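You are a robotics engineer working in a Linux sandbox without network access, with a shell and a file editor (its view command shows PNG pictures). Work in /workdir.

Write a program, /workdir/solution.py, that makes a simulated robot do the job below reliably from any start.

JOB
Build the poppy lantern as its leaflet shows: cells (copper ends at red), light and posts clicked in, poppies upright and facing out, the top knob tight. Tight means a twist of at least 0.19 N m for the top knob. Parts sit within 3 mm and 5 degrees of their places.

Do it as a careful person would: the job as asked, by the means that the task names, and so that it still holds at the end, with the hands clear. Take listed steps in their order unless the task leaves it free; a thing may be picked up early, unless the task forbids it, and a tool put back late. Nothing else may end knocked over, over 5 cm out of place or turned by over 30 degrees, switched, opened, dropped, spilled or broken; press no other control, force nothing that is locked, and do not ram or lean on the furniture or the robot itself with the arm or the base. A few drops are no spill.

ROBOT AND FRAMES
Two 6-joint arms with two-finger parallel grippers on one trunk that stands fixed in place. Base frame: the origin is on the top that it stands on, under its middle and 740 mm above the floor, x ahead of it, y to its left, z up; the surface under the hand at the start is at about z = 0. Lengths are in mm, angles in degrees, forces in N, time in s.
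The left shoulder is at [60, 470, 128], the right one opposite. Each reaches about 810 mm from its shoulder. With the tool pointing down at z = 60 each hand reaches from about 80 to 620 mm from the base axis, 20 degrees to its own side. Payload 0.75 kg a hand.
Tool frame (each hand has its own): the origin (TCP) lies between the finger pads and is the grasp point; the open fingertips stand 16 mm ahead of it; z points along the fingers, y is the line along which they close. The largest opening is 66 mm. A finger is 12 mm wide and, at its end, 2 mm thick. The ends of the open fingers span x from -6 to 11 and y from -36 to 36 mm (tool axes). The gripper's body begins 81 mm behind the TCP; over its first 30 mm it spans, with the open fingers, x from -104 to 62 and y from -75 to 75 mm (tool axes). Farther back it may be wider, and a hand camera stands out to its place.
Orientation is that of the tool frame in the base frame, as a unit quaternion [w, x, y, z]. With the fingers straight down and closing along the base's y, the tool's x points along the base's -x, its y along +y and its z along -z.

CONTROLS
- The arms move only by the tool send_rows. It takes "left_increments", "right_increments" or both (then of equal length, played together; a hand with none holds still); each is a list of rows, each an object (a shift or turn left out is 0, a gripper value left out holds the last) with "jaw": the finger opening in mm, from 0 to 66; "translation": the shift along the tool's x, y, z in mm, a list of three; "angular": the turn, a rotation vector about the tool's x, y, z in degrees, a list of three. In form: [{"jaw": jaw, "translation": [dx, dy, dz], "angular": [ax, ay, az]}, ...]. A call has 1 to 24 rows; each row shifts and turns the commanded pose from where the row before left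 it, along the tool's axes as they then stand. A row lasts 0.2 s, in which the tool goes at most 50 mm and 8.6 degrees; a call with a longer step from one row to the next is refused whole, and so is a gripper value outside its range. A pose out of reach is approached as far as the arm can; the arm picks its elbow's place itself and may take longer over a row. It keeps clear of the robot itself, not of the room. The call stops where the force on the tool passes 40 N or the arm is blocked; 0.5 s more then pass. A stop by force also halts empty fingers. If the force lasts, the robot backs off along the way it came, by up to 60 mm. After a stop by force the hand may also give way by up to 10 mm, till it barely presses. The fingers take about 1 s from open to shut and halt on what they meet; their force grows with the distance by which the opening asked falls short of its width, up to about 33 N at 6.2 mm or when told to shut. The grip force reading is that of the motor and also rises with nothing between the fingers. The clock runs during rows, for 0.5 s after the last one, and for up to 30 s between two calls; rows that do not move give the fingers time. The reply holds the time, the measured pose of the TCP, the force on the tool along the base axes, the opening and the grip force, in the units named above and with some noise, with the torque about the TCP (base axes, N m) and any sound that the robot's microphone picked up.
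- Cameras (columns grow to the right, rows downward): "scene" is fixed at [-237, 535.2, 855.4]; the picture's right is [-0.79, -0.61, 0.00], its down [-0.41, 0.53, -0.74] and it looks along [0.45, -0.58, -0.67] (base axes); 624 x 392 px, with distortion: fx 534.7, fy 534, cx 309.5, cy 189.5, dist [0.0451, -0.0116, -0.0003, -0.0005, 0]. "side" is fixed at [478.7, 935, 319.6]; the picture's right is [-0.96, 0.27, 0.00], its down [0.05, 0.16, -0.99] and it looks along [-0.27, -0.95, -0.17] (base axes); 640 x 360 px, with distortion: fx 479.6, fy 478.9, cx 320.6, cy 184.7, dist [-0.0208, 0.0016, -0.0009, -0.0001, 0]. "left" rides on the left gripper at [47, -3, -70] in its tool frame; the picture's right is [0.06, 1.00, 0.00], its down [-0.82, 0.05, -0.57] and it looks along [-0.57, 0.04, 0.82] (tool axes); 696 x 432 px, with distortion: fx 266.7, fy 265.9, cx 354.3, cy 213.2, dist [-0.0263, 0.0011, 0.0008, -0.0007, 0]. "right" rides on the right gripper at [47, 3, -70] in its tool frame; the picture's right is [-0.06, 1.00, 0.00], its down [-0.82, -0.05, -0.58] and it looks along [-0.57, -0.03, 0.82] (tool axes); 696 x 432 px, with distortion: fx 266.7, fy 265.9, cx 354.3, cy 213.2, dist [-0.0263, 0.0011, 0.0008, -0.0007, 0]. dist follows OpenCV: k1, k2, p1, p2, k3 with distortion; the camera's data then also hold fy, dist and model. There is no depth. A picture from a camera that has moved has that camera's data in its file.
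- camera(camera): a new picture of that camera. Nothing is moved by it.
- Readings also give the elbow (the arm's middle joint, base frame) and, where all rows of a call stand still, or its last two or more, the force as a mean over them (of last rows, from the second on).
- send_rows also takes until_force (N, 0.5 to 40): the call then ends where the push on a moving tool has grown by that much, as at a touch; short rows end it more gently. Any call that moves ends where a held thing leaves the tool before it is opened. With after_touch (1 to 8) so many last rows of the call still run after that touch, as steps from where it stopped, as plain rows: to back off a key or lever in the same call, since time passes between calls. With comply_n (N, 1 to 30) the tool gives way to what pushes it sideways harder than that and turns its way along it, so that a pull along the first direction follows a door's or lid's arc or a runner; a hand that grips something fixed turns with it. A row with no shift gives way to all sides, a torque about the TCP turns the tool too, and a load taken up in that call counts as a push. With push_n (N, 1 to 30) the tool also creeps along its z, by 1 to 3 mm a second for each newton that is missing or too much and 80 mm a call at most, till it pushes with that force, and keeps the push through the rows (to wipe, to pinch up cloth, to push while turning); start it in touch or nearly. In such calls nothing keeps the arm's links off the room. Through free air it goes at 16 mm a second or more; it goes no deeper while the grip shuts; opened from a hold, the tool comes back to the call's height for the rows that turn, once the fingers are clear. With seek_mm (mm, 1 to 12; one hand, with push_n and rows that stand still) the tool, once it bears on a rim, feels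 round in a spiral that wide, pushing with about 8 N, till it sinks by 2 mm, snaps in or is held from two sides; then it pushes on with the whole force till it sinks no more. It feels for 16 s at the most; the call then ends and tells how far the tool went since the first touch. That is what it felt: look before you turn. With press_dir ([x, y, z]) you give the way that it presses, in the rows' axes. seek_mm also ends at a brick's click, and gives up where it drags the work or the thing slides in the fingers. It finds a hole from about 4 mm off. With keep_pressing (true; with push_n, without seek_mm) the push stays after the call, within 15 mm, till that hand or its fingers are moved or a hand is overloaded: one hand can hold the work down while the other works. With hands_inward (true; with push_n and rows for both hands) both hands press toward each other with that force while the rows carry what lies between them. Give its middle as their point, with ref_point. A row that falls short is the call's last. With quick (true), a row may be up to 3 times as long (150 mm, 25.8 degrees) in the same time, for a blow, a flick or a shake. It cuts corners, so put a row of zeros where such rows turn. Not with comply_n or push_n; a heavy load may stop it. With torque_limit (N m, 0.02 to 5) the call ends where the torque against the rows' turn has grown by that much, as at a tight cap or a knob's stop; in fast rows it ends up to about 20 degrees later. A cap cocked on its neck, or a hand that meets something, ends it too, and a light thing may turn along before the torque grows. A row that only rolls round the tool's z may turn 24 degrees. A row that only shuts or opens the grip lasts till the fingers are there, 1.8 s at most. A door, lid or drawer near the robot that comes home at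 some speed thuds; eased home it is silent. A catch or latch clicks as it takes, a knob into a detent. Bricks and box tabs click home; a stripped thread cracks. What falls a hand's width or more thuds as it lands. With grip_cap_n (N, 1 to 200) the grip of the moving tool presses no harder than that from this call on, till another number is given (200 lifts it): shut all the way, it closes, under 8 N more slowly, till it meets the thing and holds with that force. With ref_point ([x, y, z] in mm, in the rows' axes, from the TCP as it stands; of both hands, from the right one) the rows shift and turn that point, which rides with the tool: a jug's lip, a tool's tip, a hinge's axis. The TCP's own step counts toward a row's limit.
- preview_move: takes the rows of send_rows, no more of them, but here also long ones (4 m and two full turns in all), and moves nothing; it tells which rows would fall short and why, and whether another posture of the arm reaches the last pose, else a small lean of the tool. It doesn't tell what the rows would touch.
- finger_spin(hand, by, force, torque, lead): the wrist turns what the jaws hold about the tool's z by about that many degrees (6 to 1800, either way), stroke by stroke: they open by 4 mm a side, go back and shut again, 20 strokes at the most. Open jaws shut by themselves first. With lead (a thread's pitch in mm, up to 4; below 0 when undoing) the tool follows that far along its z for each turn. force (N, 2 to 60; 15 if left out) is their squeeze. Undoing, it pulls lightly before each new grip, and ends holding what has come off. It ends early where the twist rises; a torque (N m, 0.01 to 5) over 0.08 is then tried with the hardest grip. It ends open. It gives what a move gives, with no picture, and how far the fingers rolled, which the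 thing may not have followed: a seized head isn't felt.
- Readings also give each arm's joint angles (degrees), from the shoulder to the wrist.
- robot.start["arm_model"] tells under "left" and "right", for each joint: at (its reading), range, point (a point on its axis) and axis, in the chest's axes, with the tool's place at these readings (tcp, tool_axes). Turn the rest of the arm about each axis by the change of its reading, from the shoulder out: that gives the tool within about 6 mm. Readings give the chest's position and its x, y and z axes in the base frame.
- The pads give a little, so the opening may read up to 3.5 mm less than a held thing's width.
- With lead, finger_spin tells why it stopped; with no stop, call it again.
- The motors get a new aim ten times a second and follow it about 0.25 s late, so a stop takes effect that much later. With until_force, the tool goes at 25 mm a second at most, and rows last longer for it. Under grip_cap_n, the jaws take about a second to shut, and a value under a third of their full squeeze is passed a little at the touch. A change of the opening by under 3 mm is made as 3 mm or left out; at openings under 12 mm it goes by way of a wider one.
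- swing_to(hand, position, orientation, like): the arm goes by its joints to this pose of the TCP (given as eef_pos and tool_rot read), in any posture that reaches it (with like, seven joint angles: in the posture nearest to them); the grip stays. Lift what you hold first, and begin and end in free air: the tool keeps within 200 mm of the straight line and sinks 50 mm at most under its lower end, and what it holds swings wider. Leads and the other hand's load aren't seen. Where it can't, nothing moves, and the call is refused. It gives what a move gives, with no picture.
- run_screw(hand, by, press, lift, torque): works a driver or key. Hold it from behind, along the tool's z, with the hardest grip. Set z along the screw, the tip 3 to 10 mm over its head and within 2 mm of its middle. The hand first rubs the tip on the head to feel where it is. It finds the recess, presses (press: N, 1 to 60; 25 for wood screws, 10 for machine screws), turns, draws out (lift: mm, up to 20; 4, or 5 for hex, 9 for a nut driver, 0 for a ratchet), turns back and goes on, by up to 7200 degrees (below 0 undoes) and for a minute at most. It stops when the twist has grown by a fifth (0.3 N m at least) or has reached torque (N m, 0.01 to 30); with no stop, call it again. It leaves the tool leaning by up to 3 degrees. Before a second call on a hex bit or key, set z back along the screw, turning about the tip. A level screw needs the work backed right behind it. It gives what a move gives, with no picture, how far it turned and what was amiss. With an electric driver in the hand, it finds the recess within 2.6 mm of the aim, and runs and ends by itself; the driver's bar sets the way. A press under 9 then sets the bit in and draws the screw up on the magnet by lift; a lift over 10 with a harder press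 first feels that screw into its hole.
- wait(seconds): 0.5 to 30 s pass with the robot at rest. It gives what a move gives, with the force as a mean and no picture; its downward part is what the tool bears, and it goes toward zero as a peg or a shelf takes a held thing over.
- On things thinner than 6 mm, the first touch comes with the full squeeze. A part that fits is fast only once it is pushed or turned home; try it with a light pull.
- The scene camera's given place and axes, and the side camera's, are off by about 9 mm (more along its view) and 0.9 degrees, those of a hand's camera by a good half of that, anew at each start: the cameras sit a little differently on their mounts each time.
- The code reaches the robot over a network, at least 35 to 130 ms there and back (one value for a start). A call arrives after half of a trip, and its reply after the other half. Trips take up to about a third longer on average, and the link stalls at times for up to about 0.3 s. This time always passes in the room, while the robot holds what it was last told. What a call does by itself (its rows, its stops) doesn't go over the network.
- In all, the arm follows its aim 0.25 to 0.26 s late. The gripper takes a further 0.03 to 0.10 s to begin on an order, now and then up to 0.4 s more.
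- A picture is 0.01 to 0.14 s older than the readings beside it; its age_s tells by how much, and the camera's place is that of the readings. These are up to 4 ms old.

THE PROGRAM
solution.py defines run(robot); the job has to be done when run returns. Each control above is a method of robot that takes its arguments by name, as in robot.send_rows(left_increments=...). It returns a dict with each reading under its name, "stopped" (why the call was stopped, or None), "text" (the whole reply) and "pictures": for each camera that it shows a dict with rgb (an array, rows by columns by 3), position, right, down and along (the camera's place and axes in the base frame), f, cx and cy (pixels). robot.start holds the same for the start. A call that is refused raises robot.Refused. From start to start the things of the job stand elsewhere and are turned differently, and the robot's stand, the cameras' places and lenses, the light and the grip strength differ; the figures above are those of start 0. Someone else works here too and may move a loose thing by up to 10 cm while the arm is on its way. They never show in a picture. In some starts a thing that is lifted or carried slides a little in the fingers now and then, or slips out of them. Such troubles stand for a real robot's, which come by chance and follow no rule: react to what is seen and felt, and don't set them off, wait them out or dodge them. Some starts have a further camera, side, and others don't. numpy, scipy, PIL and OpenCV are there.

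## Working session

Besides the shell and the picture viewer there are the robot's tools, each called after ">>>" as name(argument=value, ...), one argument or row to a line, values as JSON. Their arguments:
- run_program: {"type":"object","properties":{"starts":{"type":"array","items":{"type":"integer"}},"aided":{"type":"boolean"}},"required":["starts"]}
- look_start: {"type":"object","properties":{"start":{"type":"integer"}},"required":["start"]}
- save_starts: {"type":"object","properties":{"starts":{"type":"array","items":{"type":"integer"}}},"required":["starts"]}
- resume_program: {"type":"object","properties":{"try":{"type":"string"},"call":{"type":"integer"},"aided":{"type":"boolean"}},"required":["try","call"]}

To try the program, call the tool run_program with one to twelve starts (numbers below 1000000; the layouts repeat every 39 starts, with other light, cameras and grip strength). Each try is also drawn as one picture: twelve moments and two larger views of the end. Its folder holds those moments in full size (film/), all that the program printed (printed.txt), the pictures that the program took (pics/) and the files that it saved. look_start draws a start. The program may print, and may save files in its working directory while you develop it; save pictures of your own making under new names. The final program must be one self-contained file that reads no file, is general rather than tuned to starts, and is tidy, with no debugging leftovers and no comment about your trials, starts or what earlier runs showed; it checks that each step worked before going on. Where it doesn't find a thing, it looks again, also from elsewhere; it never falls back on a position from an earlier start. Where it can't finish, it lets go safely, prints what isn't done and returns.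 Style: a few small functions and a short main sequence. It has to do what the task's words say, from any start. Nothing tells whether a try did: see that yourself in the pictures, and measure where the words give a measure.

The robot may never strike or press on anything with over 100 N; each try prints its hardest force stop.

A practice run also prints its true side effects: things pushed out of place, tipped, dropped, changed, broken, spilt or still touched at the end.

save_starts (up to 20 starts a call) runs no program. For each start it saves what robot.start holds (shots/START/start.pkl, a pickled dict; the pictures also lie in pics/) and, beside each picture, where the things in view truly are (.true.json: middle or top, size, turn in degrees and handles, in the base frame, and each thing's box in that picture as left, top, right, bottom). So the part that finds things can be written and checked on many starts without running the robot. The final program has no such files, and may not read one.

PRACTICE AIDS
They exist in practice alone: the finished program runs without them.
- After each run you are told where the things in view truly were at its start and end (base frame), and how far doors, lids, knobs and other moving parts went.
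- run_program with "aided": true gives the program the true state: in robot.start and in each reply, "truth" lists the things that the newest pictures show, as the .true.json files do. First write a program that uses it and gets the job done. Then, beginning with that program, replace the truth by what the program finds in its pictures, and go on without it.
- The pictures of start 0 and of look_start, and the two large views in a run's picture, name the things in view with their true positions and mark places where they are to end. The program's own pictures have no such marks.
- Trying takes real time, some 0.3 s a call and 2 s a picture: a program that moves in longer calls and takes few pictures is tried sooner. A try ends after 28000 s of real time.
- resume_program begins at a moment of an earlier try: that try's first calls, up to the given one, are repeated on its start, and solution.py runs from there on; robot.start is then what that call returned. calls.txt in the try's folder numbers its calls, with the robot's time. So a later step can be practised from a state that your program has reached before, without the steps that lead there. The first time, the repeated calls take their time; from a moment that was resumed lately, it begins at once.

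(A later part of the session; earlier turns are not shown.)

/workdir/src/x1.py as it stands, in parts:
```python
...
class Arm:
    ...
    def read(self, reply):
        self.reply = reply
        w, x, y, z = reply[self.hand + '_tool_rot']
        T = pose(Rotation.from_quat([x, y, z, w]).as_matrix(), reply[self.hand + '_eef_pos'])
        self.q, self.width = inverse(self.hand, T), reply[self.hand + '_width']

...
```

```bash
cd /workdir && sed -n 1380,1790p v/final.py
```

```text
            for h, (cost, _) in self.options(seat.T, seat.depth, self.holds).items():
                finish[h] = min(1.5 * cost, finish.get(h, np.inf))
        useful = sorted(here, key=lambda h: here[h][0])[:12] + sorted(finish, key=finish.get)[:20]
        for seat in self.stations(drop):
            there = self.options(seat.T, seat.depth, dict.fromkeys(useful))
            onward = min((there[h][0] + finish[h] for h in there if h in finish),
                         default=30 + norm(seat.T[:2, 3] - (250, -170)) / 20)
            onward += 4 + 5 * self.thing.hops + self.doubt(seat)
            moves += [(here[h][0] + there[h][0] + onward, h, seat, there[h][1]) for h in there if h in here]
        return moves

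    def rivalry(self, seats, rivals):
        """For each seat, how much more it costs to bring the rivals to theirs if that one is taken."""
        planners = [Planner(self.bench, rival) for rival in rivals[:len(seats) - 1]]
        costs = [[min([20] + [move[0] for move in planner.direct(seat)]) for seat in seats] for planner in planners]
        totals = np.full(len(seats), np.inf)
        for own, *others in itertools.permutations(range(len(seats)), len(costs) + 1):
            totals[own] = min(totals[own], sum(row[k] for row, k in zip(costs, others)))
        return totals - totals.min(initial=np.inf)

    def plan(self, seats, rivals=()):
        """The next move toward one of the seats: the arm, its grasp, where to, and the twin to put there.

        After setbacks the choice is varied.
        """
        thing, held = self.thing, self.thing.grip is not None
        moves = [move for seat, extra in zip(seats, self.rivalry(seats, rivals)) for move in self.direct(seat, extra)]
        if min((move[0] for move in moves), default=np.inf) > (14 if held else 10):
            drops = (0, 4, 10, 20) if held else (0,)
            moves += next(filter(None, (self.detours(seats, drop) for drop in drops)), [])
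        if not moves:
            raise Trouble(f'no grasp takes the {thing.kind.name} on')
        variety = min(5, max(0, thing.hops - 1) + self.bench.setbacks)
        _, (arm, k), seat, twin = min(moves, key=lambda move: move[0] + variety * self.bench.rng.random())
        return arm, self.here[arm, k][1] @ self.grasps[k], seat, twin


# ---------------------------------------------------------------- handling

TIGHT = .36  # the wrist's reading, friction included, at which the knob's twist is well over 0.19 N m
CLICKING = CELL, STICK, POST
FAST = *CLICKING, KNOB  # these hold fast once they are in
SLIDES = [shift(*FINGERTIP) @ shift(x, 0, z) @ turn('y', angle) @ inv(shift(*FINGERTIP))
          for x, z, angle in block((-9, -3, 3, 9), (-10, -4, 2, 8, 14), range(-45, 46, 9))]


def holds(arm, kind):
    return arm.width > PARTS[kind].width / 3


def shut(arm, kind):
    arm.jaw(0)
    if not holds(arm, kind) or arm.width > PARTS[kind].width + 2:
        raise Trouble(f'the fingers missed the {kind.name}')


def righted(thing):
    """The pose of a thing once it no longer leans in its seat."""
    if not thing.seat or not thing.seat.carrier:
        return thing.T
    return thing.T @ twist(np.r_[0, 0, 0, np.degrees(np.cross(UP, thing.seat.T[:3, 2] @ thing.T[:3, :3]))])


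def leeway(thing):
    """The ways in which a thing may have shifted between the flat pads, as twists in its own frame."""
    pads = inv(thing.grip) @ shift(*FINGERTIP)
    slides = [untwist(pads @ twist(v) @ inv(pads)) for v in np.diag([2, .2, 2, .3, 2.5, .3])]
    return np.array(slides + [(0, 0, 0, 0, 0, PARTS[thing.kind].spin)])


def fit_grip(thing, views, blockers):
    """The fit of a held thing, which may have slid far in the fingers; the hand's own picture is the last."""
    kind, tool, ways = thing.kind, views[-1].tool, leeway(thing)
    guesses = [tool @ thing.grip @ turn('z', spin) for spin in ((-16, -8, 0, 8, 16) if PARTS[kind].spin else (0,))]
    fit = best_fit(kind, guesses, ways, views, blockers, shaken=1 + 3 // len(guesses), slack=.15)
    if fit.score < .6 or len(views) > 1:
        slid = [tool @ slide @ thing.grip for slide in SLIDES]
        wide = wide_fit(kind, slid, 1.3 * ways, views, blockers, 10, slack=.15)
        fit = wide if wide.merit > 1.1 * fit.merit else fit
    return Fit(kind, fit.T, np.full(6, .6), views, blockers, (2.5, 2.5), .15)


def hook_cell(arm, T, copper):
    """Dips the cell's blue end in and draws it to its contact, so that the copper end clears its own.

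    copper is the level direction of the copper end; returns the tool pose to go down to.
    """
    arm.plumb(shift(*copper) @ T, 10)
    along = 1
    for _ in range(3):
        gap = (arm.T - T)[:3, 3] @ copper + 1
        if gap > 0:
            along -= min(3, gap + .7)
            arm.plumb(shift(*along * copper) @ T, 10)
    return shift(*along * copper) @ T


def lower(arm, T, start, clicks=False):
    """Goes down step by step from that height over the tool pose T, till the load clicks or is borne."""
    z, arm.clicked = start, False
    while not arm.clicked and arm.height(T) > (-4 if clicks else -9) and arm.height(T) - z < 20:
        z -= 10 if 15 < z < start - 17 else 3
        arm.plumb(T, z)
        height = arm.height(T)
        if arm.support > (27 if clicks and height < 7.5 else 17 if 8 < height < start - 17 else 11):
            break


def push_home(arm, T, start, in_lantern):
    """Lowers the load into its seat, which the tool pose T stands for; tells whether it got there."""
    press, clicks = PARTS[arm.load.kind].press * in_lantern, arm.load.kind in CLICKING and in_lantern
    lower(arm, T, start, clicks)
    for _ in range(2):
        if press and not arm.clicked and arm.height(T) > (-4 if clicks else 3.5):
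            if not arm.adrift:
                arm.plumb(T, arm.height(T) - 1.5)
            sank = arm.feel(press)
            if not sank and not clicks:
                return False
    if not arm.adrift:
        arm.plumb(T, arm.height(T) - 1)
    return arm.clicked if clicks else -9 < arm.height(T) < 3.5


def set_down(arm, seat, twin):
    """Lowers the load onto the table; returns the tool's pose there."""
    T = seat.T @ twin @ inv(arm.load.grip)
    arm.settle(shift(z=seat.depth) @ T, FINGERTIP, 2)
    lower(arm, T, seat.depth)
    return T


def let_go(arm, T, width):
    """Opens the fingers and draws them straight up from the tool pose T, at their present roll."""
    arm.jaw(width)
    arm.rise(T @ turn('z', arm.q[5] - inverse(arm.hand, T)[5]), HOVER)


def twist_tight(arm):
    """Turns the held knob down its stud, stroke by stroke, till it is tight."""
    for _ in range(16):
        while arm.q[5] < 128:
            arm.roll(22 if arm.torque < .13 else 4)
            if arm.torque >= TIGHT:
                arm.roll(-2)
                return
        arm.jaw(PARTS[KNOB].opening)
        arm.roll(-270)
        shut(arm, KNOB)
    raise Trouble('the knob does not get tight')


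class Builder(Bench):
    """Takes parts to their seats."""
    last, tight = None, False

    def see(self, thing, views, scale=1.):
        if not self.locate(thing, views, scale):
            if thing.kind in COUNTS:
                self.things.remove(thing)
            raise Trouble(f'the {thing.kind.name} is not where it was')

    def approach(self, arm, thing, G, opening):
        """Brings the fingers over a thing; returns the tool's pose for the grasp G, or None if it lies otherwise."""
        part, before = PARTS[thing.kind], thing.T
        G = inv(topside(thing)) @ G
        arm.jaw(opening)
        self.go(arm, shift(z=HOVER) @ thing.T @ topside(thing) @ G, HOVER)
        views = [arm.look()]
        if thing.seat and thing.seat.carrier:
            self.locate(thing.seat.carrier, views)
        self.see(thing, views)
        thing.orient(facing(thing, views, self.besides(thing)))
        if apart(before, thing.T, 12, 25 if thing.kind is STICK else 15):
            return None
        arm.settle(shift(z=part.dip) @ thing.T @ topside(thing) @ G, FINGERTIP, .8)
        self.see(thing, views + [arm.look()], .5)
        return thing.T @ topside(thing) @ G

    def pick(self, arm, thing, G):
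        T = self.approach(arm, thing, G, PARTS[thing.kind].opening)
        if T is not None:
            arm.plumb(T, 0, 5)
            shut(arm, thing.kind)
            self.things.remove(thing)
            centred = T @ twist(untwist(inv(T) @ arm.T) * (1, 0, 1, 0, 1, 0))
            arm.load, thing.grip = thing, inv(centred) @ thing.T
            self.lift(arm, righted(thing) @ inv(thing.T) @ T)

    def lift(self, arm, T):
        """Draws the load straight out of its seat, and puts it back if the carrier hangs on."""
        thing, seat, before = arm.load, arm.load.seat or Seat(None, arm.load.T), righted(arm.load)
        thing.seat = None
        if seat.carrier:
            arm.plumb(T, 0)
        arm.rise(T, seat.depth + 30)
        views = [arm.look()]
        self.check_grip(arm, views)
        if seat.carrier and self.came_along(seat.carrier, before, arm.T @ inv(T) @ before, views):
            lower(arm, T, seat.depth + 30)
            self.release(arm, T, seat)
            raise Trouble(f'the {seat.on.name} hung on to the {thing.kind.name}')

    def came_along(self, carrier, before, after, views):
        """Whether a carrier went with a thing from one pose to another; if not, corrects its place."""
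        shape, hanging = self.shape(carrier), [after @ tilt @ inv(before) for tilt in turns('y', range(-6, 7, 3))]
        along = best_fit(shape, [move @ carrier.T for move in hanging], (3, 3, 3, 1, 2, 2), views, shaken=1)
        if along.score > max(.56, Fit(shape, carrier.T, FAR, views, self.blockers(carrier)).score):
            return True
        self.locate(carrier, views)
        return False

    def check_grip(self, arm, views):
        """Finds how the load sits in the hand, whose own picture is the last; tells whether it was seen."""
        thing = arm.load
        if not holds(arm, thing.kind):
            raise Trouble(f'the {thing.kind.name} has slipped out')
        fit = fit_grip(thing, views, self.blockers(thing))
        thing.T = views[-1].tool @ thing.grip
        if fit.score > .55:
            thing.T, thing.grip = fit.T, inv(views[-1].tool) @ fit.T
            thing.orient(facing(thing, views, self.blockers(thing)))
        return fit.score > .55

    def watch(self, arm, seat):
        """The other arm's picture of the load and its seat, from where it tells most, if that arm gets near enough."""
        other, load = self.other(arm), arm.load
        subjects = [(load.kind, arm.T @ load.grip, leeway(load), self.blockers(load, other)),
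                    (self.shape(seat.carrier), seat.carrier.T, FLAT, self.blockers(seat.carrier, other))]

        def worth(T, q):
            of_load, of_carrier = (other.view.moved(T).worth(*subject) for subject in subjects)
            return 2 * of_load + of_carrier - travel(q, other.q) / 100

        point = apply(seat.T, (0, 0, seat.depth + 24))
        choice = self.viewpoints(other, point, 50, (190, 330), (40, 80), (10, 35), seat.depth + 30)
        for T, _ in sorted(choice, key=lambda c: -worth(*c))[:4]:
            if self.reach(other, T):
                return [other.peek()]
        return []

    def sight(self, arm, seat):
        """Measures the seat's carrier and the load in the same pictures; tells whether the load was seen."""
        carrier, thing = seat.carrier, arm.load
        views = self.watch(arm, seat) + [arm.look()]
        self.see(carrier, views)
        shape, blockers = self.shape(carrier), self.blockers(carrier)
        anchored = [view.anchor(shape, carrier.T, blockers) for view in views]
        if anchored[-1] or len(views) == 1:
            return self.check_grip(arm, views)
        # The load hides the carrier from its own hand's camera; only the other one shows both.
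        seen = self.check_grip(arm, views[-1:])
        fit = best_fit(thing.kind, [thing.T], (2, 2, 2, .6, .6, .6), views[:1], self.blockers(thing), 8, slack=.3)
        thing.T = fit.T if fit.score > .55 else thing.T
        return seen and fit.score > .55

    def over_roof(self, arm):
        """How high the tool stands over the roof, by the hand's own picture."""
        roof, = self.of_kind(ROOF)
        guesses = [shift(z=z) @ roof.T for z in (0, 3, 6)]
        fit = best_fit(ROOF, guesses, (2, 2, 2, 1, 1, 1), [arm.look()], shaken=2, slack=.01)
        return arm.height(fit.T)

    def caught(self, arm, T):
        """Tells by a light pull whether the held knob has caught its thread: then the roof comes along."""
        low, before = arm.height(T), self.over_roof(arm)
        for z in np.arange(low, low + 16, 2):
            arm.plumb(T, z)
            if arm.height(T) > low + 3:
                break
        if self.over_roof(arm) - before > (arm.height(T) - low) / 2:
            return False
        lower(arm, T, z)
        return True

    def insert(self, arm, seat, twin):
        """Tries to put the load into a seat on a carrier; returns the tool's pose there, or None."""
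        thing, planned = arm.load, seat.T @ twin @ inv(arm.load.grip)
        seen = self.sight(arm, seat)
        grip = inv(arm.T) @ thing.T  # with the arm's present error in it
        T = shift(*self.rng.uniform(-.8, .8, 2) * (len(thing.misses) > 1)) @ seat.T @ twin @ inv(grip)
        if not seen and len(thing.misses) < 3 or apart(planned, T, 12, 6):
            return None
        start, copper = seat.depth + 2.5, seat.T[:3, 0] * (1, 1, 0) * (thing.kind is CELL)
        arm.settle(shift(*copper + start * UP) @ T, apply(grip, (0, 0, thing.kind.bottom)), .4)
        if thing.kind is CELL:
            T, start = hook_cell(arm, T, copper), 10
        seated = push_home(arm, T, start, seat.on is BASE)
        if self.caught(arm, T) if thing.kind is KNOB else seated:
            return T
        arm.rise(T, seat.depth + 25)
        return None

    def release(self, arm, T, seat):
        thing, arm.load = arm.load, None
        thing.grip, thing.T, thing.seat, thing.misses = None, seat.T, seat, []
        thing.hops, thing.front = thing.hops + 1, 0 if thing.kind is STICK else thing.front  # the stick may roll
        self.things.append(thing)
        let_go(arm, T, PARTS[thing.kind].opening)

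    def place(self, arm, seat, twin):
        """Tries to put the load into a seat; tells whether it has let go of it there."""
        thing = arm.load
        thing.misses.append(seat.T[:3, 3])
        self.go(arm, shift(z=seat.depth + 25) @ seat.T @ twin @ inv(thing.grip), seat.depth + 30)
        T = (self.insert if seat.carrier else set_down)(arm, seat, twin)
        if T is not None:
            thing.home = seat.on is BASE and thing.kind in FAST
            self.release(arm, T, seat)
        return T is not None

    def sits(self, arm, thing):
        """Tells by new pictures whether a part that has no click lies right in its seat."""
        views = [self.other(arm).look(), arm.look()]
        self.locate(thing.seat.carrier, views)
        if not self.locate(thing, views):
            self.see(thing, self.circle(arm, thing.middle + (thing.kind.half[2] + 5) * UP, 3))
        return not apart(thing.seat.T, thing.T, 3.5, 4)

    def advance(self, kind):
        """Moves one part of a kind on: into the lantern, or to a place where it can be grasped better."""
        held = [arm.load for arm in self.arms if arm.load]
        loose = sorted((t for t in self.of_kind(kind) if not t.home), key=lambda t: norm(t.middle - SHOULDER['right']))
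        if not held + loose:
            raise Trouble(f'a {kind.name} was not found')
        self.last = thing = min(held + loose, key=lambda t: t is not self.last and t not in held)
        seats = self.empty_seats(kind, (BASE,), thing)
        arm, G, seat, twin = Planner(self, thing).plan(seats, [t for t in loose if t is not thing and kind is PANE])
        if not held:
            self.pick(arm, thing, G)
        elif self.place(arm, seat, twin) and seat in seats and kind not in FAST and self.sits(arm, thing):
            thing.home, thing.T = True, seat.T

    def tighten(self):
        """Grasps the knob on its stud along its axis and turns it tight."""
        if self.missing(KNOB):
            return self.advance(KNOB)
        knob, = self.of_kind(KNOB)
        planner = Planner(self, knob)
        options = planner.options(knob.T, 0, [(arm, k) for arm, k in planner.holds if planner.grasps[k][2, 2] < -.99])
        if not options:
            raise Trouble('no grasp takes the knob')
        (arm, k), (_, twin) = min(options.items(), key=lambda option: option[1][0])
        self.retire(self.other(arm))
        T = self.approach(arm, knob, twin @ planner.grasps[k], OPEN)
        if T is not None:
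            arm.settle(T, FINGERTIP, .8)
            shut(arm, KNOB)
            twist_tight(arm)
            let_go(arm, T, OPEN)
            views = [arm.look()]
            self.see(knob.seat.carrier, views)
            self.see(knob, views)
            self.tight = (knob.T - knob.seat.T)[2, 3] < -3

    def back_off(self):
        """Opens the hands that have no load, and lifts both."""
        for arm in self.arms:
            arm.note(self.robot.wait(seconds=1))
            arm.load = arm.load if arm.load and holds(arm, arm.load.kind) else None
            if not arm.load and arm.width < 35:
                arm.jaw(arm.width + 11)
            arm.rise(arm.T, Space(arm, self.things).headroom(hand_balls(arm.width, arm.load)))

    def persist(self, step, done, limit):
        """Repeats a step till it is done; after a setback, first finds out how things stand."""
        unsure, self.setbacks = False, 0
        for _ in range(limit):
            try:
                if unsure:
                    self.back_off()
                    self.survey()
                    unsure = False
                if done():
                    return
                step()
            except (Trouble, ValueError, self.robot.Refused) as trouble:
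                print(f'Setback: {trouble}.')
                unsure, self.setbacks = True, self.setbacks + 1
                if self.setbacks > 9:
                    break
        raise Trouble('too many tries have failed')

    def fit_all(self, kind):
        self.persist(lambda: self.advance(kind), lambda: not self.missing(kind), 8 * COUNTS[kind] + 24)

    def put_away(self):
        """Sets down what a hand still holds."""
        for arm in self.arms:
            if arm.load:
                planner = Planner(self, arm.load)
                self.place(arm, *planner.plan(planner.spots(0))[2:])


def run(robot):
    builder = Builder(robot)
    try:
        builder.persist(builder.survey, builder.surveyed, 8)
        for kind in COUNTS:
            builder.fit_all(kind)
        builder.persist(builder.tighten, lambda: builder.tight, 16)
    except (Trouble, robot.Refused) as trouble:
        print(f'Giving up: {trouble}.')
    try:
        builder.persist(builder.put_away, lambda: not any(arm.load for arm in builder.arms), 6)
        builder.park()
    except (Trouble, robot.Refused) as trouble:
        print(f'The hands may not be clear: {trouble}.')
    undone = [f'{builder.missing(kind)} {kind.name} not fitted' for kind in COUNTS if builder.missing(kind)]
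    undone += [] if builder.tight else ['knob not tight']
    print('Not done: ' + ', '.join(undone) + '.' if undone else 'Done: the lantern is built.')
```

```bash
cd /workdir && python final.py /workdir/solution.py && python -c "import ast;ast.parse(open('solution.py').read())" && cp solution.py final_v1.py
```

```text
1790 lines; long: []
never read: ['_', '__init__', 'run']
dev words: []
```

>>> run_program(
  starts=[200,201,202,203,204,205,206,207],
)

```text
start 200: the program ran to its end; ended at 1662 s after 834 calls; force stops 0; side effects: none; picture: runs/043_start200/film.png
truly, at the start (base frame, mm): lantern base middle [157.0, -31.0, 21.0], turned -113.0 degrees; poppy pane middle [166.0, 133.0, 52.0], turned -76.0 degrees; poppy pane middle [201.0, 142.0, 52.0], turned -76.0 degrees; poppy pane middle [241.0, 152.0, 52.0], turned -76.0 degrees; poppy pane middle [276.0, 161.0, 52.0], turned -76.0 degrees; top frame middle [438.0, -201.0, 24.0], turned -97.0 degrees; lantern roof middle [389.0, -21.0, 19.0], turned -105.0 degrees; lantern cell middle [182.0, -215.0, 7.0], turned -117.0 degrees; lantern cell middle [212.0, -151.0, 10.0], turned 151.0 degrees; light stick middle [405.0, -366.0, 10.0], turned -71.0 degrees; grooved post middle [340.0, -161.0, 65.0], turned -93.0 degrees; grooved post middle [338.0, -200.0, 65.0], turned -93.0 degrees; grooved post middle [336.0, -239.0, 65.0], turned -93.0 degrees; grooved post middle [334.0, -277.0, 65.0], turned -93.0 degrees; top knob middle [374.0, 126.0, 15.0], turned 167.0 degrees; panel rack middle [221.0, 147.0, 10.0], turned -76.0 degrees
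truly, at the end (base frame, mm): lantern base middle [141.0, -27.0, 21.0], turned -109.0 degrees; poppy pane middle [126.0, -71.0, 74.0], turned -19.0 degrees; poppy pane middle [156.0, 17.0, 74.0], turned 161.0 degrees; poppy pane middle [184.0, -42.0, 74.0], turned 71.0 degrees; poppy pane middle [98.0, -13.0, 74.0], turned -108.0 degrees; top frame middle [141.0, -27.0, 146.0], turned -20.0 degrees; lantern roof middle [142.0, -27.0, 145.0], turned -110.0 degrees; lantern cell middle [166.0, -36.0, 37.0], turned -110.0 degrees; lantern cell middle [116.0, -19.0, 37.0], turned -109.0 degrees; grooved post middle [83.0, -56.0, 73.0], turned -109.0 degrees; grooved post middle [112.0, 31.0, 73.0], turned -109.0 degrees; grooved post middle [170.0, -86.0, 73.0], turned -109.0 degrees; grooved post middle [199.0, 1.0, 73.0], turned -109.0 degrees; top knob middle [141.0, -27.0, 178.0], turned 145.0 degrees; motor driver middle [326.0, 385.0, 22.0], turned -90.0 degrees; motor driver middle [326.0, 425.0, 22.0], turned -90.0 degrees
Done: the lantern is built.

start 201: the program ran to its end; ended at 1764 s after 878 calls; force stops 0; side effects: none; picture: runs/043_start201/film.png
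truly, at the start (base frame, mm): lantern base middle [165.0, -11.0, 21.0], turned 180.0 degrees; poppy pane middle [139.0, 127.0, 52.0], turned -90.0 degrees; poppy pane middle [175.0, 126.0, 52.0], turned -90.0 degrees; poppy pane middle [216.0, 126.0, 52.0], turned -90.0 degrees; poppy pane middle [252.0, 126.0, 52.0], turned -90.0 degrees; top frame middle [393.0, -248.0, 24.0], turned -93.0 degrees; lantern roof middle [354.0, -41.0, 19.0], turned -69.0 degrees; lantern cell middle [201.0, -186.0, 17.0], turned -99.0 degrees; lantern cell middle [244.0, -193.0, 17.0], turned -99.0 degrees; light stick middle [167.0, -136.0, 13.0], turned -142.0 degrees; grooved post middle [295.0, -177.0, 65.0], turned -99.0 degrees; grooved post middle [289.0, -216.0, 65.0], turned -99.0 degrees; grooved post middle [283.0, -254.0, 65.0], turned -99.0 degrees; grooved post middle [276.0, -293.0, 65.0], turned -99.0 degrees; top knob middle [303.0, 108.0, 15.0], turned 134.0 degrees; parts stand middle [241.0, -228.0, 10.0], turned -99.0 degrees
truly, at the end (base frame, mm): lantern base middle [165.0, -10.0, 21.0], turned 179.0 degrees; poppy pane middle [119.0, -10.0, 74.0], turned -91.0 degrees; poppy pane middle [164.0, -55.0, 74.0], turned -1.0 degrees; poppy pane middle [166.0, 37.0, 74.0], turned 179.0 degrees; poppy pane middle [211.0, -10.0, 74.0], turned 89.0 degrees; top frame middle [165.0, -10.0, 146.0], turned -91.0 degrees; lantern roof middle [166.0, -10.0, 145.0], turned -91.0 degrees; lantern cell middle [165.0, -36.0, 37.0], turned 179.0 degrees; lantern cell middle [165.0, 16.0, 37.0], turned 179.0 degrees; light stick middle [165.0, -10.0, 52.0], turned -1.0 degrees; grooved post middle [211.0, -56.0, 73.0], turned -90.0 degrees; grooved post middle [119.0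, -55.0, 73.0], turned -90.0 degrees; grooved post middle [212.0, 36.0, 73.0], turned -91.0 degrees; grooved post middle [120.0, 37.0, 73.0], turned -90.0 degrees; top knob middle [165.0, -10.0, 178.0], turned 72.0 degrees; spacer sleeve middle [360.0, 454.0, 26.0], turned 90.0 degrees
Done: the lantern is built.

start 202: the program ran to its end; ended at 1613 s after 817 calls; force stops 0; side effects: none; picture: runs/043_start202/film.png
truly, at the start (base frame, mm): lantern base middle [289.0, -79.0, 21.0], turned -102.0 degrees; poppy pane middle [206.0, 89.0, 52.0], turned -62.0 degrees; poppy pane middle [238.0, 106.0, 52.0], turned -62.0 degrees; poppy pane middle [274.0, 125.0, 52.0], turned -62.0 degrees; poppy pane middle [306.0, 141.0, 52.0], turned -62.0 degrees; top frame middle [413.0, -294.0, 24.0], turned 99.0 degrees; lantern roof middle [445.0, -115.0, 19.0], turned -90.0 degrees; lantern cell middle [140.0, -89.0, 7.0], turned 0.0 degrees; lantern cell middle [248.0, -211.0, 17.0], turned -93.0 degrees; light stick middle [260.0, -376.0, 10.0], turned 103.0 degrees; grooved post middle [297.0, -191.0, 65.0], turned -93.0 degrees; grooved post middle [295.0, -230.0, 65.0], turned -93.0 degrees; grooved post middle [293.0, -269.0, 65.0], turned -93.0 degrees; grooved post middle [291.0, -307.0, 65.0], turned -93.0 degrees; top knob middle [446.0, 0.0, 15.0], turned 113.0 degrees; panel rack middle [256.0, 115.0, 10.0], turned -62.0 degrees
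truly, at the end (base frame, mm): lantern base middle [289.0, -77.0, 21.0], turned -103.0 degrees; poppy pane middle [334.0, -87.0, 74.0], turned 77.0 degrees; poppy pane middle [279.0, -121.0, 74.0], turned -13.0 degrees; poppy pane middle [245.0, -67.0, 74.0], turned -103.0 degrees; poppy pane middle [300.0, -32.0, 74.0], turned 167.0 degrees; top frame middle [289.0, -76.0, 146.0], turned 167.0 degrees; lantern roof middle [289.0, -76.0, 145.0], turned -103.0 degrees; lantern cell middle [315.0, -83.0, 37.0], turned -103.0 degrees; lantern cell middle [264.0, -71.0, 37.0], turned -103.0 degrees; light stick middle [290.0, -77.0, 52.0], turned 168.0 degrees; grooved post middle [345.0, -42.0, 73.0], turned -103.0 degrees; grooved post middle [324.0, -132.0, 73.0], turned -103.0 degrees; grooved post middle [234.0, -112.0, 73.0], turned -103.0 degrees; grooved post middle [255.0, -22.0, 73.0], turned -13.0 degrees; top knob middle [289.0, -76.0, 178.0], turned 102.0 degrees; motor driver middle [326.0, 375.0, 22.0], turned -90.0 degrees
Done: the lantern is built.

start 203: the program ran to its end; ended at 2024 s after 979 calls; force stops 0; side effects: none; picture: runs/043_start203/film.png
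truly, at the start (base frame, mm): lantern base middle [124.0, -138.0, 21.0], turned -61.0 degrees; poppy pane middle [148.0, 29.0, 52.0], turned -80.0 degrees; poppy pane middle [184.0, 35.0, 52.0], turned -80.0 degrees; poppy pane middle [224.0, 42.0, 52.0], turned -80.0 degrees; poppy pane middle [259.0, 48.0, 52.0], turned -80.0 degrees; top frame middle [401.0, -332.0, 24.0], turned 93.0 degrees; lantern roof middle [381.0, -154.0, 19.0], turned 11.0 degrees; lantern cell middle [114.0, -293.0, 7.0], turned 77.0 degrees; lantern cell middle [240.0, -285.0, 17.0], turned -87.0 degrees; light stick middle [-8.0, -322.0, 10.0], turned -164.0 degrees; grooved post middle [287.0, -259.0, 65.0], turned -87.0 degrees; grooved post middle [289.0, -298.0, 65.0], turned -87.0 degrees; grooved post middle [291.0, -337.0, 65.0], turned -87.0 degrees; grooved post middle [294.0, -376.0, 65.0], turned -87.0 degrees; top knob middle [343.0, -23.0, 15.0], turned 160.0 degrees; control box leaflet middle [577.0, 500.0, 133.0], turned -90.0 degrees
truly, at the end (base frame, mm): lantern base middle [124.0, -137.0, 21.0], turned -61.0 degrees; poppy pane middle [83.0, -159.0, 74.0], turned -62.0 degrees; poppy pane middle [102.0, -96.0, 74.0], turned -151.0 degrees; poppy pane middle [164.0, -115.0, 74.0], turned 119.0 degrees; poppy pane middle [146.0, -177.0, 74.0], turned 29.0 degrees; top frame middle [124.0, -137.0, 146.0], turned 118.0 degrees; lantern roof middle [123.0, -137.0, 145.0], turned 28.0 degrees; lantern cell middle [147.0, -125.0, 38.0], turned -61.0 degrees; lantern cell middle [101.0, -149.0, 37.0], turned -61.0 degrees; light stick middle [124.0, -137.0, 52.0], turned -61.0 degrees; grooved post middle [61.0, -119.0, 73.0], turned -62.0 degrees; grooved post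 middle [142.0, -75.0, 73.0], turned -62.0 degrees; grooved post middle [186.0, -155.0, 73.0], turned -151.0 degrees; grooved post middle [105.0, -199.0, 73.0], turned -62.0 degrees; top knob middle [124.0, -137.0, 178.0], turned -169.0 degrees; motor driver middle [276.0, 365.0, 22.0], turned -90.0 degrees
Setback: the right arm could not follow.
Setback: the light stick is not where it was.
Setback: the right arm could not follow.
Setback: the light stick is not where it was.
Setback: the light stick is not where it was.
Setback: the light stick is not where it was.
Setback: the right arm could not follow.
Done: the lantern is built.

start 204: the program ran to its end; ended at 1453 s after 737 calls; force stops 0; side effects: none; picture: runs/043_start204/film.png
truly, at the start (base frame, mm): lantern base middle [234.0, -90.0, 21.0], turned -118.0 degrees; poppy pane middle [307.0, 78.0, 52.0], turned -62.0 degrees; poppy pane middle [339.0, 95.0, 52.0], turned -62.0 degrees; poppy pane middle [375.0, 114.0, 52.0], turned -62.0 degrees; poppy pane middle [407.0, 131.0, 52.0], turned -62.0 degrees; top frame middle [477.0, -361.0, 24.0], turned 162.0 degrees; lantern roof middle [445.0, -115.0, 19.0], turned -90.0 degrees; lantern cell middle [115.0, -216.0, 7.0], turned -20.0 degrees; lantern cell middle [292.0, -241.0, 17.0], turned -82.0 degrees; light stick middle [165.0, -293.0, 10.0], turned -157.0 degrees; grooved post middle [336.0, -211.0, 65.0], turned -82.0 degrees; grooved post middle [342.0, -250.0, 65.0], turned -82.0 degrees; grooved post middle [347.0, -289.0, 65.0], turned -82.0 degrees; grooved post middle [352.0, -327.0, 65.0], turned -82.0 degrees; top knob middle [482.0, -18.0, 15.0], turned -176.0 degrees; panel rack middle [357.0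, 104.0, 10.0], turned -62.0 degrees
truly, at the end (base frame, mm): lantern base middle [234.0, -89.0, 21.0], turned -118.0 degrees; poppy pane middle [275.0, -110.0, 74.0], turned 62.0 degrees; poppy pane middle [256.0, -48.0, 74.0], turned 152.0 degrees; poppy pane middle [193.0, -67.0, 74.0], turned -118.0 degrees; top frame middle [234.0, -88.0, 146.0], turned -118.0 degrees; lantern roof middle [233.0, -87.0, 145.0], turned -28.0 degrees; lantern cell middle [211.0, -77.0, 37.0], turned -118.0 degrees; light stick middle [234.0, -89.0, 52.0], turned -28.0 degrees; grooved post middle [172.0, -108.0, 73.0], turned -29.0 degrees; grooved post middle [215.0, -27.0, 73.0], turned -120.0 degrees; grooved post middle [253.0, -151.0, 73.0], turned -28.0 degrees; grooved post middle [296.0, -70.0, 73.0], turned -28.0 degrees; top knob middle [234.0, -88.0, 178.0], turned -176.0 degrees; motor driver middle [326.0, 415.0, 22.0], turned -90.0 degrees; motor driver middle [326.0, 375.0, 22.0], turned -90.0 degrees; radio module middle [280.0, 415.0, 18.0], turned -90.0 degrees
Done: the lantern is built.

start 205: the program ran to its end; ended at 1589 s after 817 calls; force stops 0; side effects: none; picture: runs/043_start205/film.png
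truly, at the start (base frame, mm): lantern base middle [237.0, -47.0, 21.0], turned 42.0 degrees; poppy pane middle [266.0, 160.0, 52.0], turned -114.0 degrees; poppy pane middle [299.0, 145.0, 52.0], turned -114.0 degrees; poppy pane middle [336.0, 129.0, 52.0], turned -114.0 degrees; poppy pane middle [369.0, 114.0, 52.0], turned -114.0 degrees; top frame middle [435.0, -261.0, 24.0], turned -101.0 degrees; lantern roof middle [414.0, -29.0, 19.0], turned -78.0 degrees; lantern cell middle [239.0, -190.0, 17.0], turned -90.0 degrees; lantern cell middle [282.0, -190.0, 17.0], turned -90.0 degrees; light stick middle [184.0, -374.0, 10.0], turned -68.0 degrees; grooved post middle [330.0, -166.0, 65.0], turned -90.0 degrees; grooved post middle [330.0, -205.0, 65.0], turned -90.0 degrees; grooved post middle [330.0, -244.0, 65.0], turned -90.0 degrees; grooved post middle [330.0, -283.0, 65.0], turned -90.0 degrees; top knob middle [435.0, 107.0, 15.0], turned -47.0 degrees; panel rack middle [318.0, 137.0, 10.0], turned -114.0 degrees
truly, at the end (base frame, mm): lantern base middle [235.0, -48.0, 21.0], turned 42.0 degrees; poppy pane middle [270.0, -17.0, 74.0], turned 132.0 degrees; poppy pane middle [201.0, -78.0, 74.0], turned -48.0 degrees; poppy pane middle [204.0, -13.0, 74.0], turned -138.0 degrees; poppy pane middle [266.0, -81.0, 74.0], turned 42.0 degrees; top frame middle [235.0, -47.0, 146.0], turned -49.0 degrees; lantern roof middle [235.0, -47.0, 145.0], turned -49.0 degrees; lantern cell middle [218.0, -28.0, 37.0], turned 42.0 degrees; lantern cell middle [252.0, -67.0, 37.0], turned 42.0 degrees; light stick middle [235.0, -47.0, 52.0], turned -137.0 degrees; grooved post middle [170.0, -44.0, 73.0], turned -138.0 degrees; grooved post middle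 [239.0, 17.0, 73.0], turned -48.0 degrees; grooved post middle [232.0, -113.0, 73.0], turned -138.0 degrees; grooved post middle [300.0, -51.0, 73.0], turned -48.0 degrees; top knob middle [235.0, -47.0, 178.0], turned -106.0 degrees; motor driver middle [326.0, 385.0, 22.0], turned -90.0 degrees
Done: the lantern is built.

start 206: the program ran to its end; ended at 1550 s after 821 calls; force stops 0; side effects: none; picture: runs/043_start206/film.png
truly, at the start (base frame, mm): lantern base middle [224.0, -31.0, 21.0], turned -101.0 degrees; poppy pane middle [110.0, 151.0, 52.0], turned -85.0 degrees; poppy pane middle [146.0, 154.0, 52.0], turned -85.0 degrees; poppy pane middle [187.0, 158.0, 52.0], turned -85.0 degrees; poppy pane middle [223.0, 162.0, 52.0], turned -85.0 degrees; top frame middle [382.0, -285.0, 24.0], turned -103.0 degrees; lantern roof middle [387.0, -127.0, 19.0], turned 93.0 degrees; lantern cell middle [157.0, -155.0, 11.0], turned -8.0 degrees; lantern cell middle [233.0, -215.0, 17.0], turned 79.0 degrees; light stick middle [84.0, -77.0, 10.0], turned -140.0 degrees; grooved post middle [280.0, -166.0, 65.0], turned -90.0 degrees; grooved post middle [280.0, -205.0, 65.0], turned -90.0 degrees; grooved post middle [280.0, -244.0, 65.0], turned -90.0 degrees; grooved post middle [280.0, -283.0, 65.0], turned -90.0 degrees; top knob middle [373.0, 108.0, 15.0], turned 164.0 degrees; lantern leaflet middle [575.0, -56.0, 133.0], turned -90.0 degrees
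truly, at the end (base frame, mm): lantern base middle [224.0, -29.0, 21.0], turned -102.0 degrees; poppy pane middle [215.0, -73.0, 74.0], turned -12.0 degrees; poppy pane middle [179.0, -19.0, 74.0], turned -102.0 degrees; poppy pane middle [269.0, -38.0, 74.0], turned 78.0 degrees; poppy pane middle [233.0, 16.0, 74.0], turned 168.0 degrees; top frame middle [223.0, -28.0, 146.0], turned -102.0 degrees; lantern roof middle [223.0, -28.0, 145.0], turned 78.0 degrees; lantern cell middle [249.0, -34.0, 37.0], turned -103.0 degrees; lantern cell middle [198.0, -23.0, 37.0], turned -101.0 degrees; light stick middle [224.0, -29.0, 52.0], turned -13.0 degrees; grooved post middle [259.0, -83.0, 73.0], turned -102.0 degrees; grooved post middle [278.0, 7.0, 73.0], turned -102.0 degrees; grooved post middle [169.0, -64.0, 73.0], turned -102.0 degrees; grooved post middle [188.0, 26.0, 73.0], turned -102.0 degrees; top knob middle [223.0, -28.0, 178.0], turned 109.0 degrees; motor driver middle [276.0, 425.0, 22.0], turned -90.0 degrees
Setback: something holds the right arm back.
Done: the lantern is built.

start 207: the program ran to its end; ended at 1501 s after 746 calls; force stops 0; side effects: none; picture: runs/043_start207/film.png
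truly, at the start (base frame, mm): lantern base middle [251.0, -75.0, 21.0], turned -96.0 degrees; poppy pane middle [213.0, 114.0, 52.0], turned -89.0 degrees; poppy pane middle [249.0, 115.0, 52.0], turned -89.0 degrees; poppy pane middle [290.0, 115.0, 52.0], turned -89.0 degrees; poppy pane middle [326.0, 116.0, 52.0], turned -89.0 degrees; top frame middle [442.0, -266.0, 24.0], turned -88.0 degrees; lantern roof middle [436.0, -110.0, 19.0], turned -94.0 degrees; lantern cell middle [120.0, -248.0, 7.0], turned -141.0 degrees; lantern cell middle [275.0, -171.0, 7.0], turned 3.0 degrees; light stick middle [364.0, -393.0, 10.0], turned 1.0 degrees; grooved post middle [330.0, -216.0, 65.0], turned -90.0 degrees; grooved post middle [330.0, -255.0, 65.0], turned -90.0 degrees; grooved post middle [330.0, -294.0, 65.0], turned -90.0 degrees; grooved post middle [330.0, -333.0, 65.0], turned -90.0 degrees; top knob middle [378.0, 51.0, 15.0], turned -153.0 degrees; panel rack middle [270.0, 115.0, 10.0], turned -89.0 degrees
truly, at the end (base frame, mm): lantern base middle [252.0, -75.0, 21.0], turned -96.0 degrees; poppy pane middle [247.0, -120.0, 74.0], turned -6.0 degrees; poppy pane middle [206.0, -69.0, 74.0], turned -96.0 degrees; poppy pane middle [256.0, -28.0, 74.0], turned 173.0 degrees; poppy pane middle [298.0, -80.0, 74.0], turned 84.0 degrees; top frame middle [251.0, -74.0, 146.0], turned -97.0 degrees; lantern roof middle [251.0, -74.0, 145.0], turned -98.0 degrees; lantern cell middle [226.0, -72.0, 37.0], turned -96.0 degrees; lantern cell middle [277.0, -77.0, 37.0], turned -96.0 degrees; light stick middle [252.0, -74.0, 52.0], turned -7.0 degrees; grooved post middle [292.0, -125.0, 73.0], turned -96.0 degrees; grooved post middle [302.0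, -34.0, 73.0], turned -96.0 degrees; grooved post middle [211.0, -24.0, 73.0], turned -7.0 degrees; grooved post middle [201.0, -115.0, 73.0], turned -6.0 degrees; top knob middle [251.0, -74.0, 178.0], turned 159.0 degrees; motor driver middle [326.0, 295.0, 22.0], turned -90.0 degrees
Done: the lantern is built.
```

```bash
cd /workdir && ls runs/043_start204 runs/043_start204/film | head -40 && grep -n -i -E "short|stopp|leant|left the tool|thud|fell|refus" runs/043_start203/calls.txt | head -30; echo; grep -c . runs/043_start203/calls.txt; for s in 200 201 202 203 204 205 206 207; do echo $s; grep -i -E "left the tool|thud|leant|crack|refus" runs/043_start$s/calls.txt | cut -c1-220 | head; done
```

```text
runs/043_start204:
calls.txt
film
film.png
pics
printed.txt
solution.py

runs/043_start204/film:
00_0s.png
01_38s.png
02_85s.png
03_157s.png
04_221s.png
05_346s.png
06_481s.png
07_749s.png
08_877s.png
09_1025s.png
10_1262s.png
11_1453s.png

979
200
201
202
203
204
205
206
207
```

View /workdir/runs/043_start204/film.png

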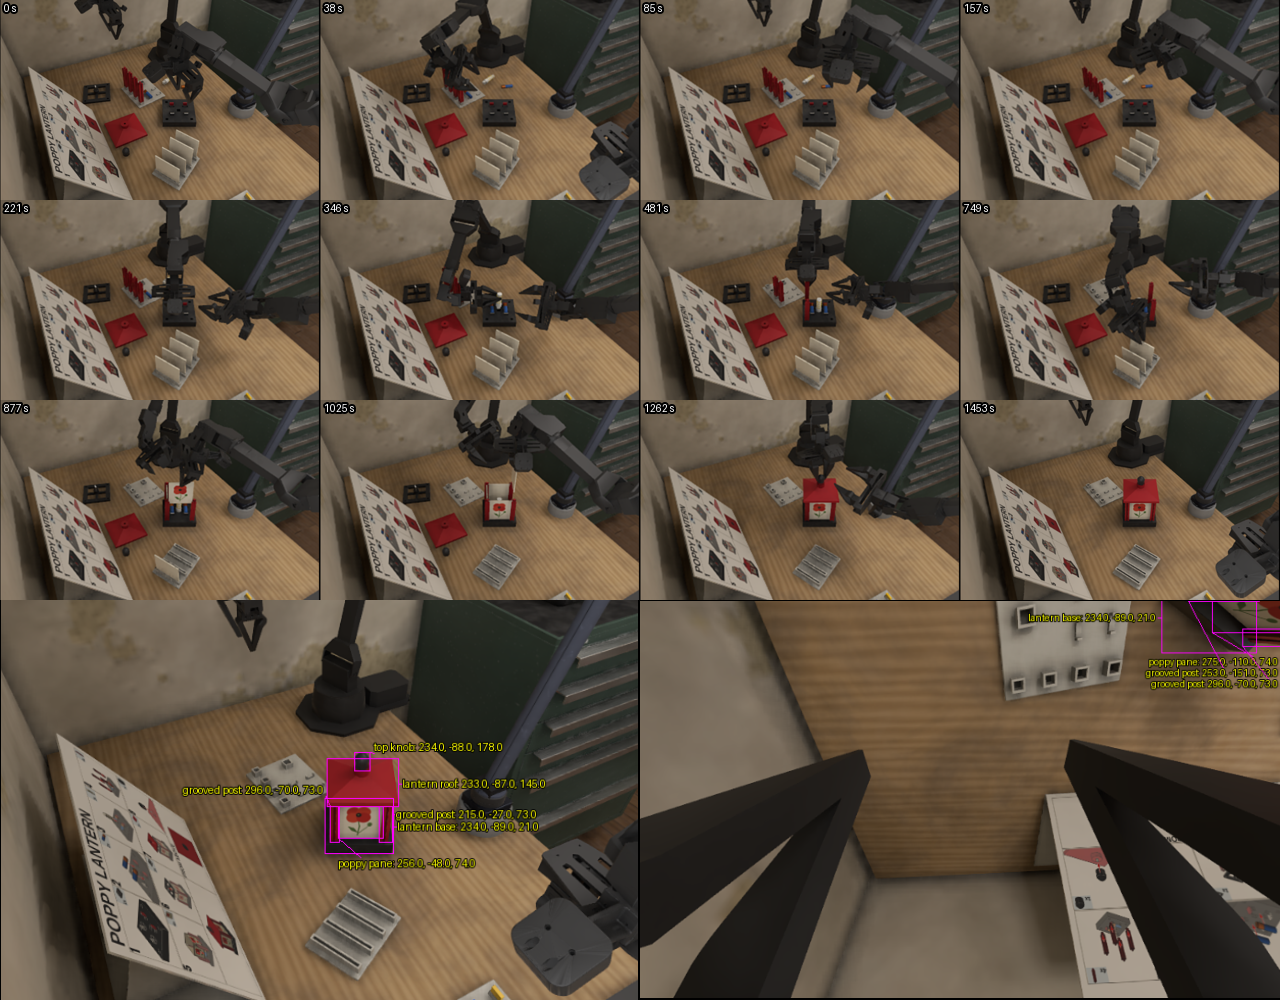

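```bash
cd /workdir && head -5 runs/043_start203/calls.txt | cut -c1-300; cat runs/043_start203/printed.txt; ls runs/043_start203/pics | head -150 | tr '\n' ' '; cat src/y4.py src/x_dev.py build.sh res.sh
```

```text
1 0.8 s swing_to
2 2.5 s send_rows
3 3.3 s swing_to
4 5.4 s send_rows
5 6.6 s send_rows
Setback: the right arm could not follow.
Setback: the light stick is not where it was.
Setback: the right arm could not follow.
Setback: the light stick is not where it was.
Setback: the light stick is not where it was.
Setback: the light stick is not where it was.
Setback: the right arm could not follow.
Done: the lantern is built.
000_left.json 000_left.png 000_right.json 000_right.png 000_scene.json 000_scene.png 000_side.json 000_side.png 010_right.json 010_right.png 012_right.json 012_right.png 014_right.json 014_right.png 017_right.json 017_right.png 021_right.json 021_right.png 023_right.json 023_right.png 026_right.json 026_right.png 029_right.json 029_right.png 031_right.json 031_right.png 034_right.json 034_right.png 036_right.json 036_right.png 040_right.json 040_right.png 043_right.json 043_right.png 045_right.json 045_right.png 052_left.json 052_left.png 054_left.json 054_left.png 058_left.json 058_left.png 064_left.json 064_left.png 066_left.json 066_left.png 069_left.json 069_left.png 075_left.json 075_left.png 077_left.json 077_left.png 079_left.json 079_left.png 082_left.json 082_left.png 084_left.json 084_left.png 088_right.json 088_right.png 091_right.json 091_right.png 096_right.json 096_right.png 101_left.json 101_left.png 102_right.json 102_right.png 1041_right.json 1041_right.png 127_right.json 127_right.png 132_right.json 132_right.png 137_right.json 137_right.png 142_left.json 142_left.png 143_right.json 143_right.png 161_right.json 161_right.png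 164_right.json 164_right.png 181_right.json 181_right.png 183_right.json 183_right.png 186_right.json 186_right.png 188_right.json 188_right.png 192_left.json 192_left.png 194_left.json 194_left.png 199_right.json 199_right.png 213_right.json 213_right.png 215_right.json 215_right.png 218_right.json 218_right.png 220_right.json 220_right.png 224_left.json 224_left.png 226_left.json 226_left.png 231_right.json 231_right.png 234_right.json 234_right.png 250_right.json 250_right.png 252_right.json 252_right.png 255_right.json 255_right.png 257_right.json 257_right.png 261_left.json 261_left.png 263_left.json 263_left.png 268_right.json 268_right.png 272_right.json 272_right.png 286_right.json 286_right.png 288_right.json 288_right.png 290_right.json 290_right.png 293_right.json 293_right.png 297_left.json 297_left.png 301_left.json 301_left.png 308_right.json 308_right.png 322_right.json 322_right.png 324_right.json 324_right.png 326_right.json 326_right.png main = job
import pickle, time, traceback, io, os, sys
np.set_printoptions(suppress=True, linewidth=250, precision=2)
REC = []; NOTES = []
def log(*a):
    s = ' '.join(str(np.round(x, 2) if isinstance(x, (float, np.floating)) else x) for x in a)
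    print(' '.join(s.replace('[ ', '[').replace('[ ', '[').replace('[ ', '[').split()).rjust(0) if not s.startswith(' ') else ' ' + ' '.join(s.split()).replace('[ ', '['), flush=True)
class Spy:
    def __init__(s, robot): s.robot, s.start, s.Refused, s.n, s.known, s.where, s.tcp = robot, robot.start, robot.Refused, 0, set(robot.start), {}, {}; s.cells = {}; s.old = {}; s.track(robot.start)
    def track(s, r):
        for h in 'left', 'right':
            if h + '_eef_pos' in r: s.tcp[h] = np.array(r[h + '_eef_pos'])
        for t in r.get('truth') or []:
            if 'centre' not in t or t['name'].split()[-1] not in 'base pane frame roof cell stick post knob rack stand'.split(): continue
            c = np.array(t['centre'], float); old = s.where.setdefault(t['name'], []); full = len(old) >= {'poppy pane': 4, 'grooved post': 4, 'lantern cell': 2}.get(t['name'], 1)
            d = min((norm(c - o) for o in old), default=1e3)
            if t['name'] == 'lantern cell' and 33 < c[2] < 42 and min(norm(c - p) for p in s.tcp.values()) > 60: s.cells[tuple((c[:2] / 25).round())] = t
            if d > 8:
                if full and c[2] < 110 and min(norm(c - p) for p in s.tcp.values()) > 110 and norm(c[:2] - s.where.get('lantern base', [np.zeros(3)])[-1][:2]) > 75 * (t['name'] != 'lantern base') - 1: log('TRUTH moved', t['name'], min(old, key=lambda o: norm(c - o)), '->', c, 'tilt', t['tilt'], 'call', s.n)
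                old.append(c)
    def __getattr__(s, name):
        def call(**k):
            r = getattr(s.robot, name)(**k); s.n += 1; s.last = r
            if name == 'camera': s.track(r)
            else: s.track({a: b for a, b in r.items() if a != 'truth'})
            extra = {a: b for a, b in r.items() if a not in s.known and a not in ('truth', 'taken') and 'allow a turn' not in a and 'mean force' not in a and not a.startswith('stopped in')}
            fresh = {a: b for a, b in extra.items() if not (isinstance(b, (str, int)) and a != 'heard' and s.old.get(a) == b)}; s.old.update(extra); extra = fresh
            if extra or r.get('stopped'): log('   CALL', s.n, name, str(r.get("stopped"))[:60] + str(r.get("stopped"))[115:260], *extra.values())
            return r
        return call
def keep(tag, views, items):
    REC.append((tag, [(cv2.imencode('.png', v.rgb)[1], v.arm.hand, v.T.copy(), v.tool.copy(), v.focus, v.centre, v.dist, v.arm.width, v.arm.wood, v.arm.mount, [(k.name, g) for k, g in v.load]) for v in views], [(t.kind.name, t.T.copy()) for t in items]))
ALL = {k.name: k for k in list(globals().values()) if isinstance(k, Kind)}
STATES = {}
def checkpoint(B):
    pack = lambda t: t and dict(kind=t.kind.name, T=t.T, grip=t.grip, home=t.home, front=t.front, misses=list(t.misses), hops=t.hops, seat=t.seat and (t.seat.carrier and t.seat.carrier.kind.name, t.seat.place, t.seat.depth))
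    STATES[B.robot.n] = dict(things=[pack(t) for t in B.things], arms=[dict(offsets=a.offsets, mount=a.mount, wood=a.wood, aim=a.aim, lead=a.lead, adrift=a.adrift, load=pack(a.load)) for a in B.arms])
def restore(B, st):
    def unpack(d):
        if d is None: return None
        t = Thing(ALL[d['kind']], d['T'], d['seat']); t.grip, t.home, t.front, t.misses = d['grip'], d['home'], d.get('front', .5), d.get('misses', []); t.hops = d.get('hops', 0); return t
    B.things = [unpack(d) for d in st['things']]
    for t in B.things:
        if t.seat: t.seat = Seat(t.seat[0] and B.of_kind(ALL[t.seat[0]])[0], *t.seat[1:])
    for a, d in zip(B.arms, st['arms']): a.__dict__.update(d, load=unpack(d['load']))
    for a in B.arms: a.look()
    B.surveys = 1
job = run
def run(robot):
    spy = Spy(robot)
    try: main(spy)
    except Exception: traceback.print_exc(file=sys.stdout)
    for t in spy.cells.values(): log('CELL', t['centre'], t['tilt'], t['foot_top_z'], t['yaw'])
    pickle.dump(REC, open('rec.pkl', 'wb')); pickle.dump(STATES, open('states.pkl', 'wb'))
    for _ in range(30): print(' ' * 90)
#!/bin/bash
# build.sh y3  => dev build with that main
cd /workdir; cat src/[a-w]_*.py src/x_dev.py src/$1.py > solution.py; python -c "import solution"
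#!/bin/bash
# res.sh RUN CALL [extra.py] : build a dev program that goes on with the job from that checkpoint
cd /workdir; cat > src/y8.py <<F
def main(robot):
    global Builder
    B = Builder(robot); restore(B, pickle.load(open('/workdir/runs/$1/states.pkl', 'rb'))[$2])
    B.surveyed = lambda: True
    Builder = lambda r: B
    job(robot)
F
[ -n "$3" ] && cat $3 >> src/y8.py
./build.sh y8
```

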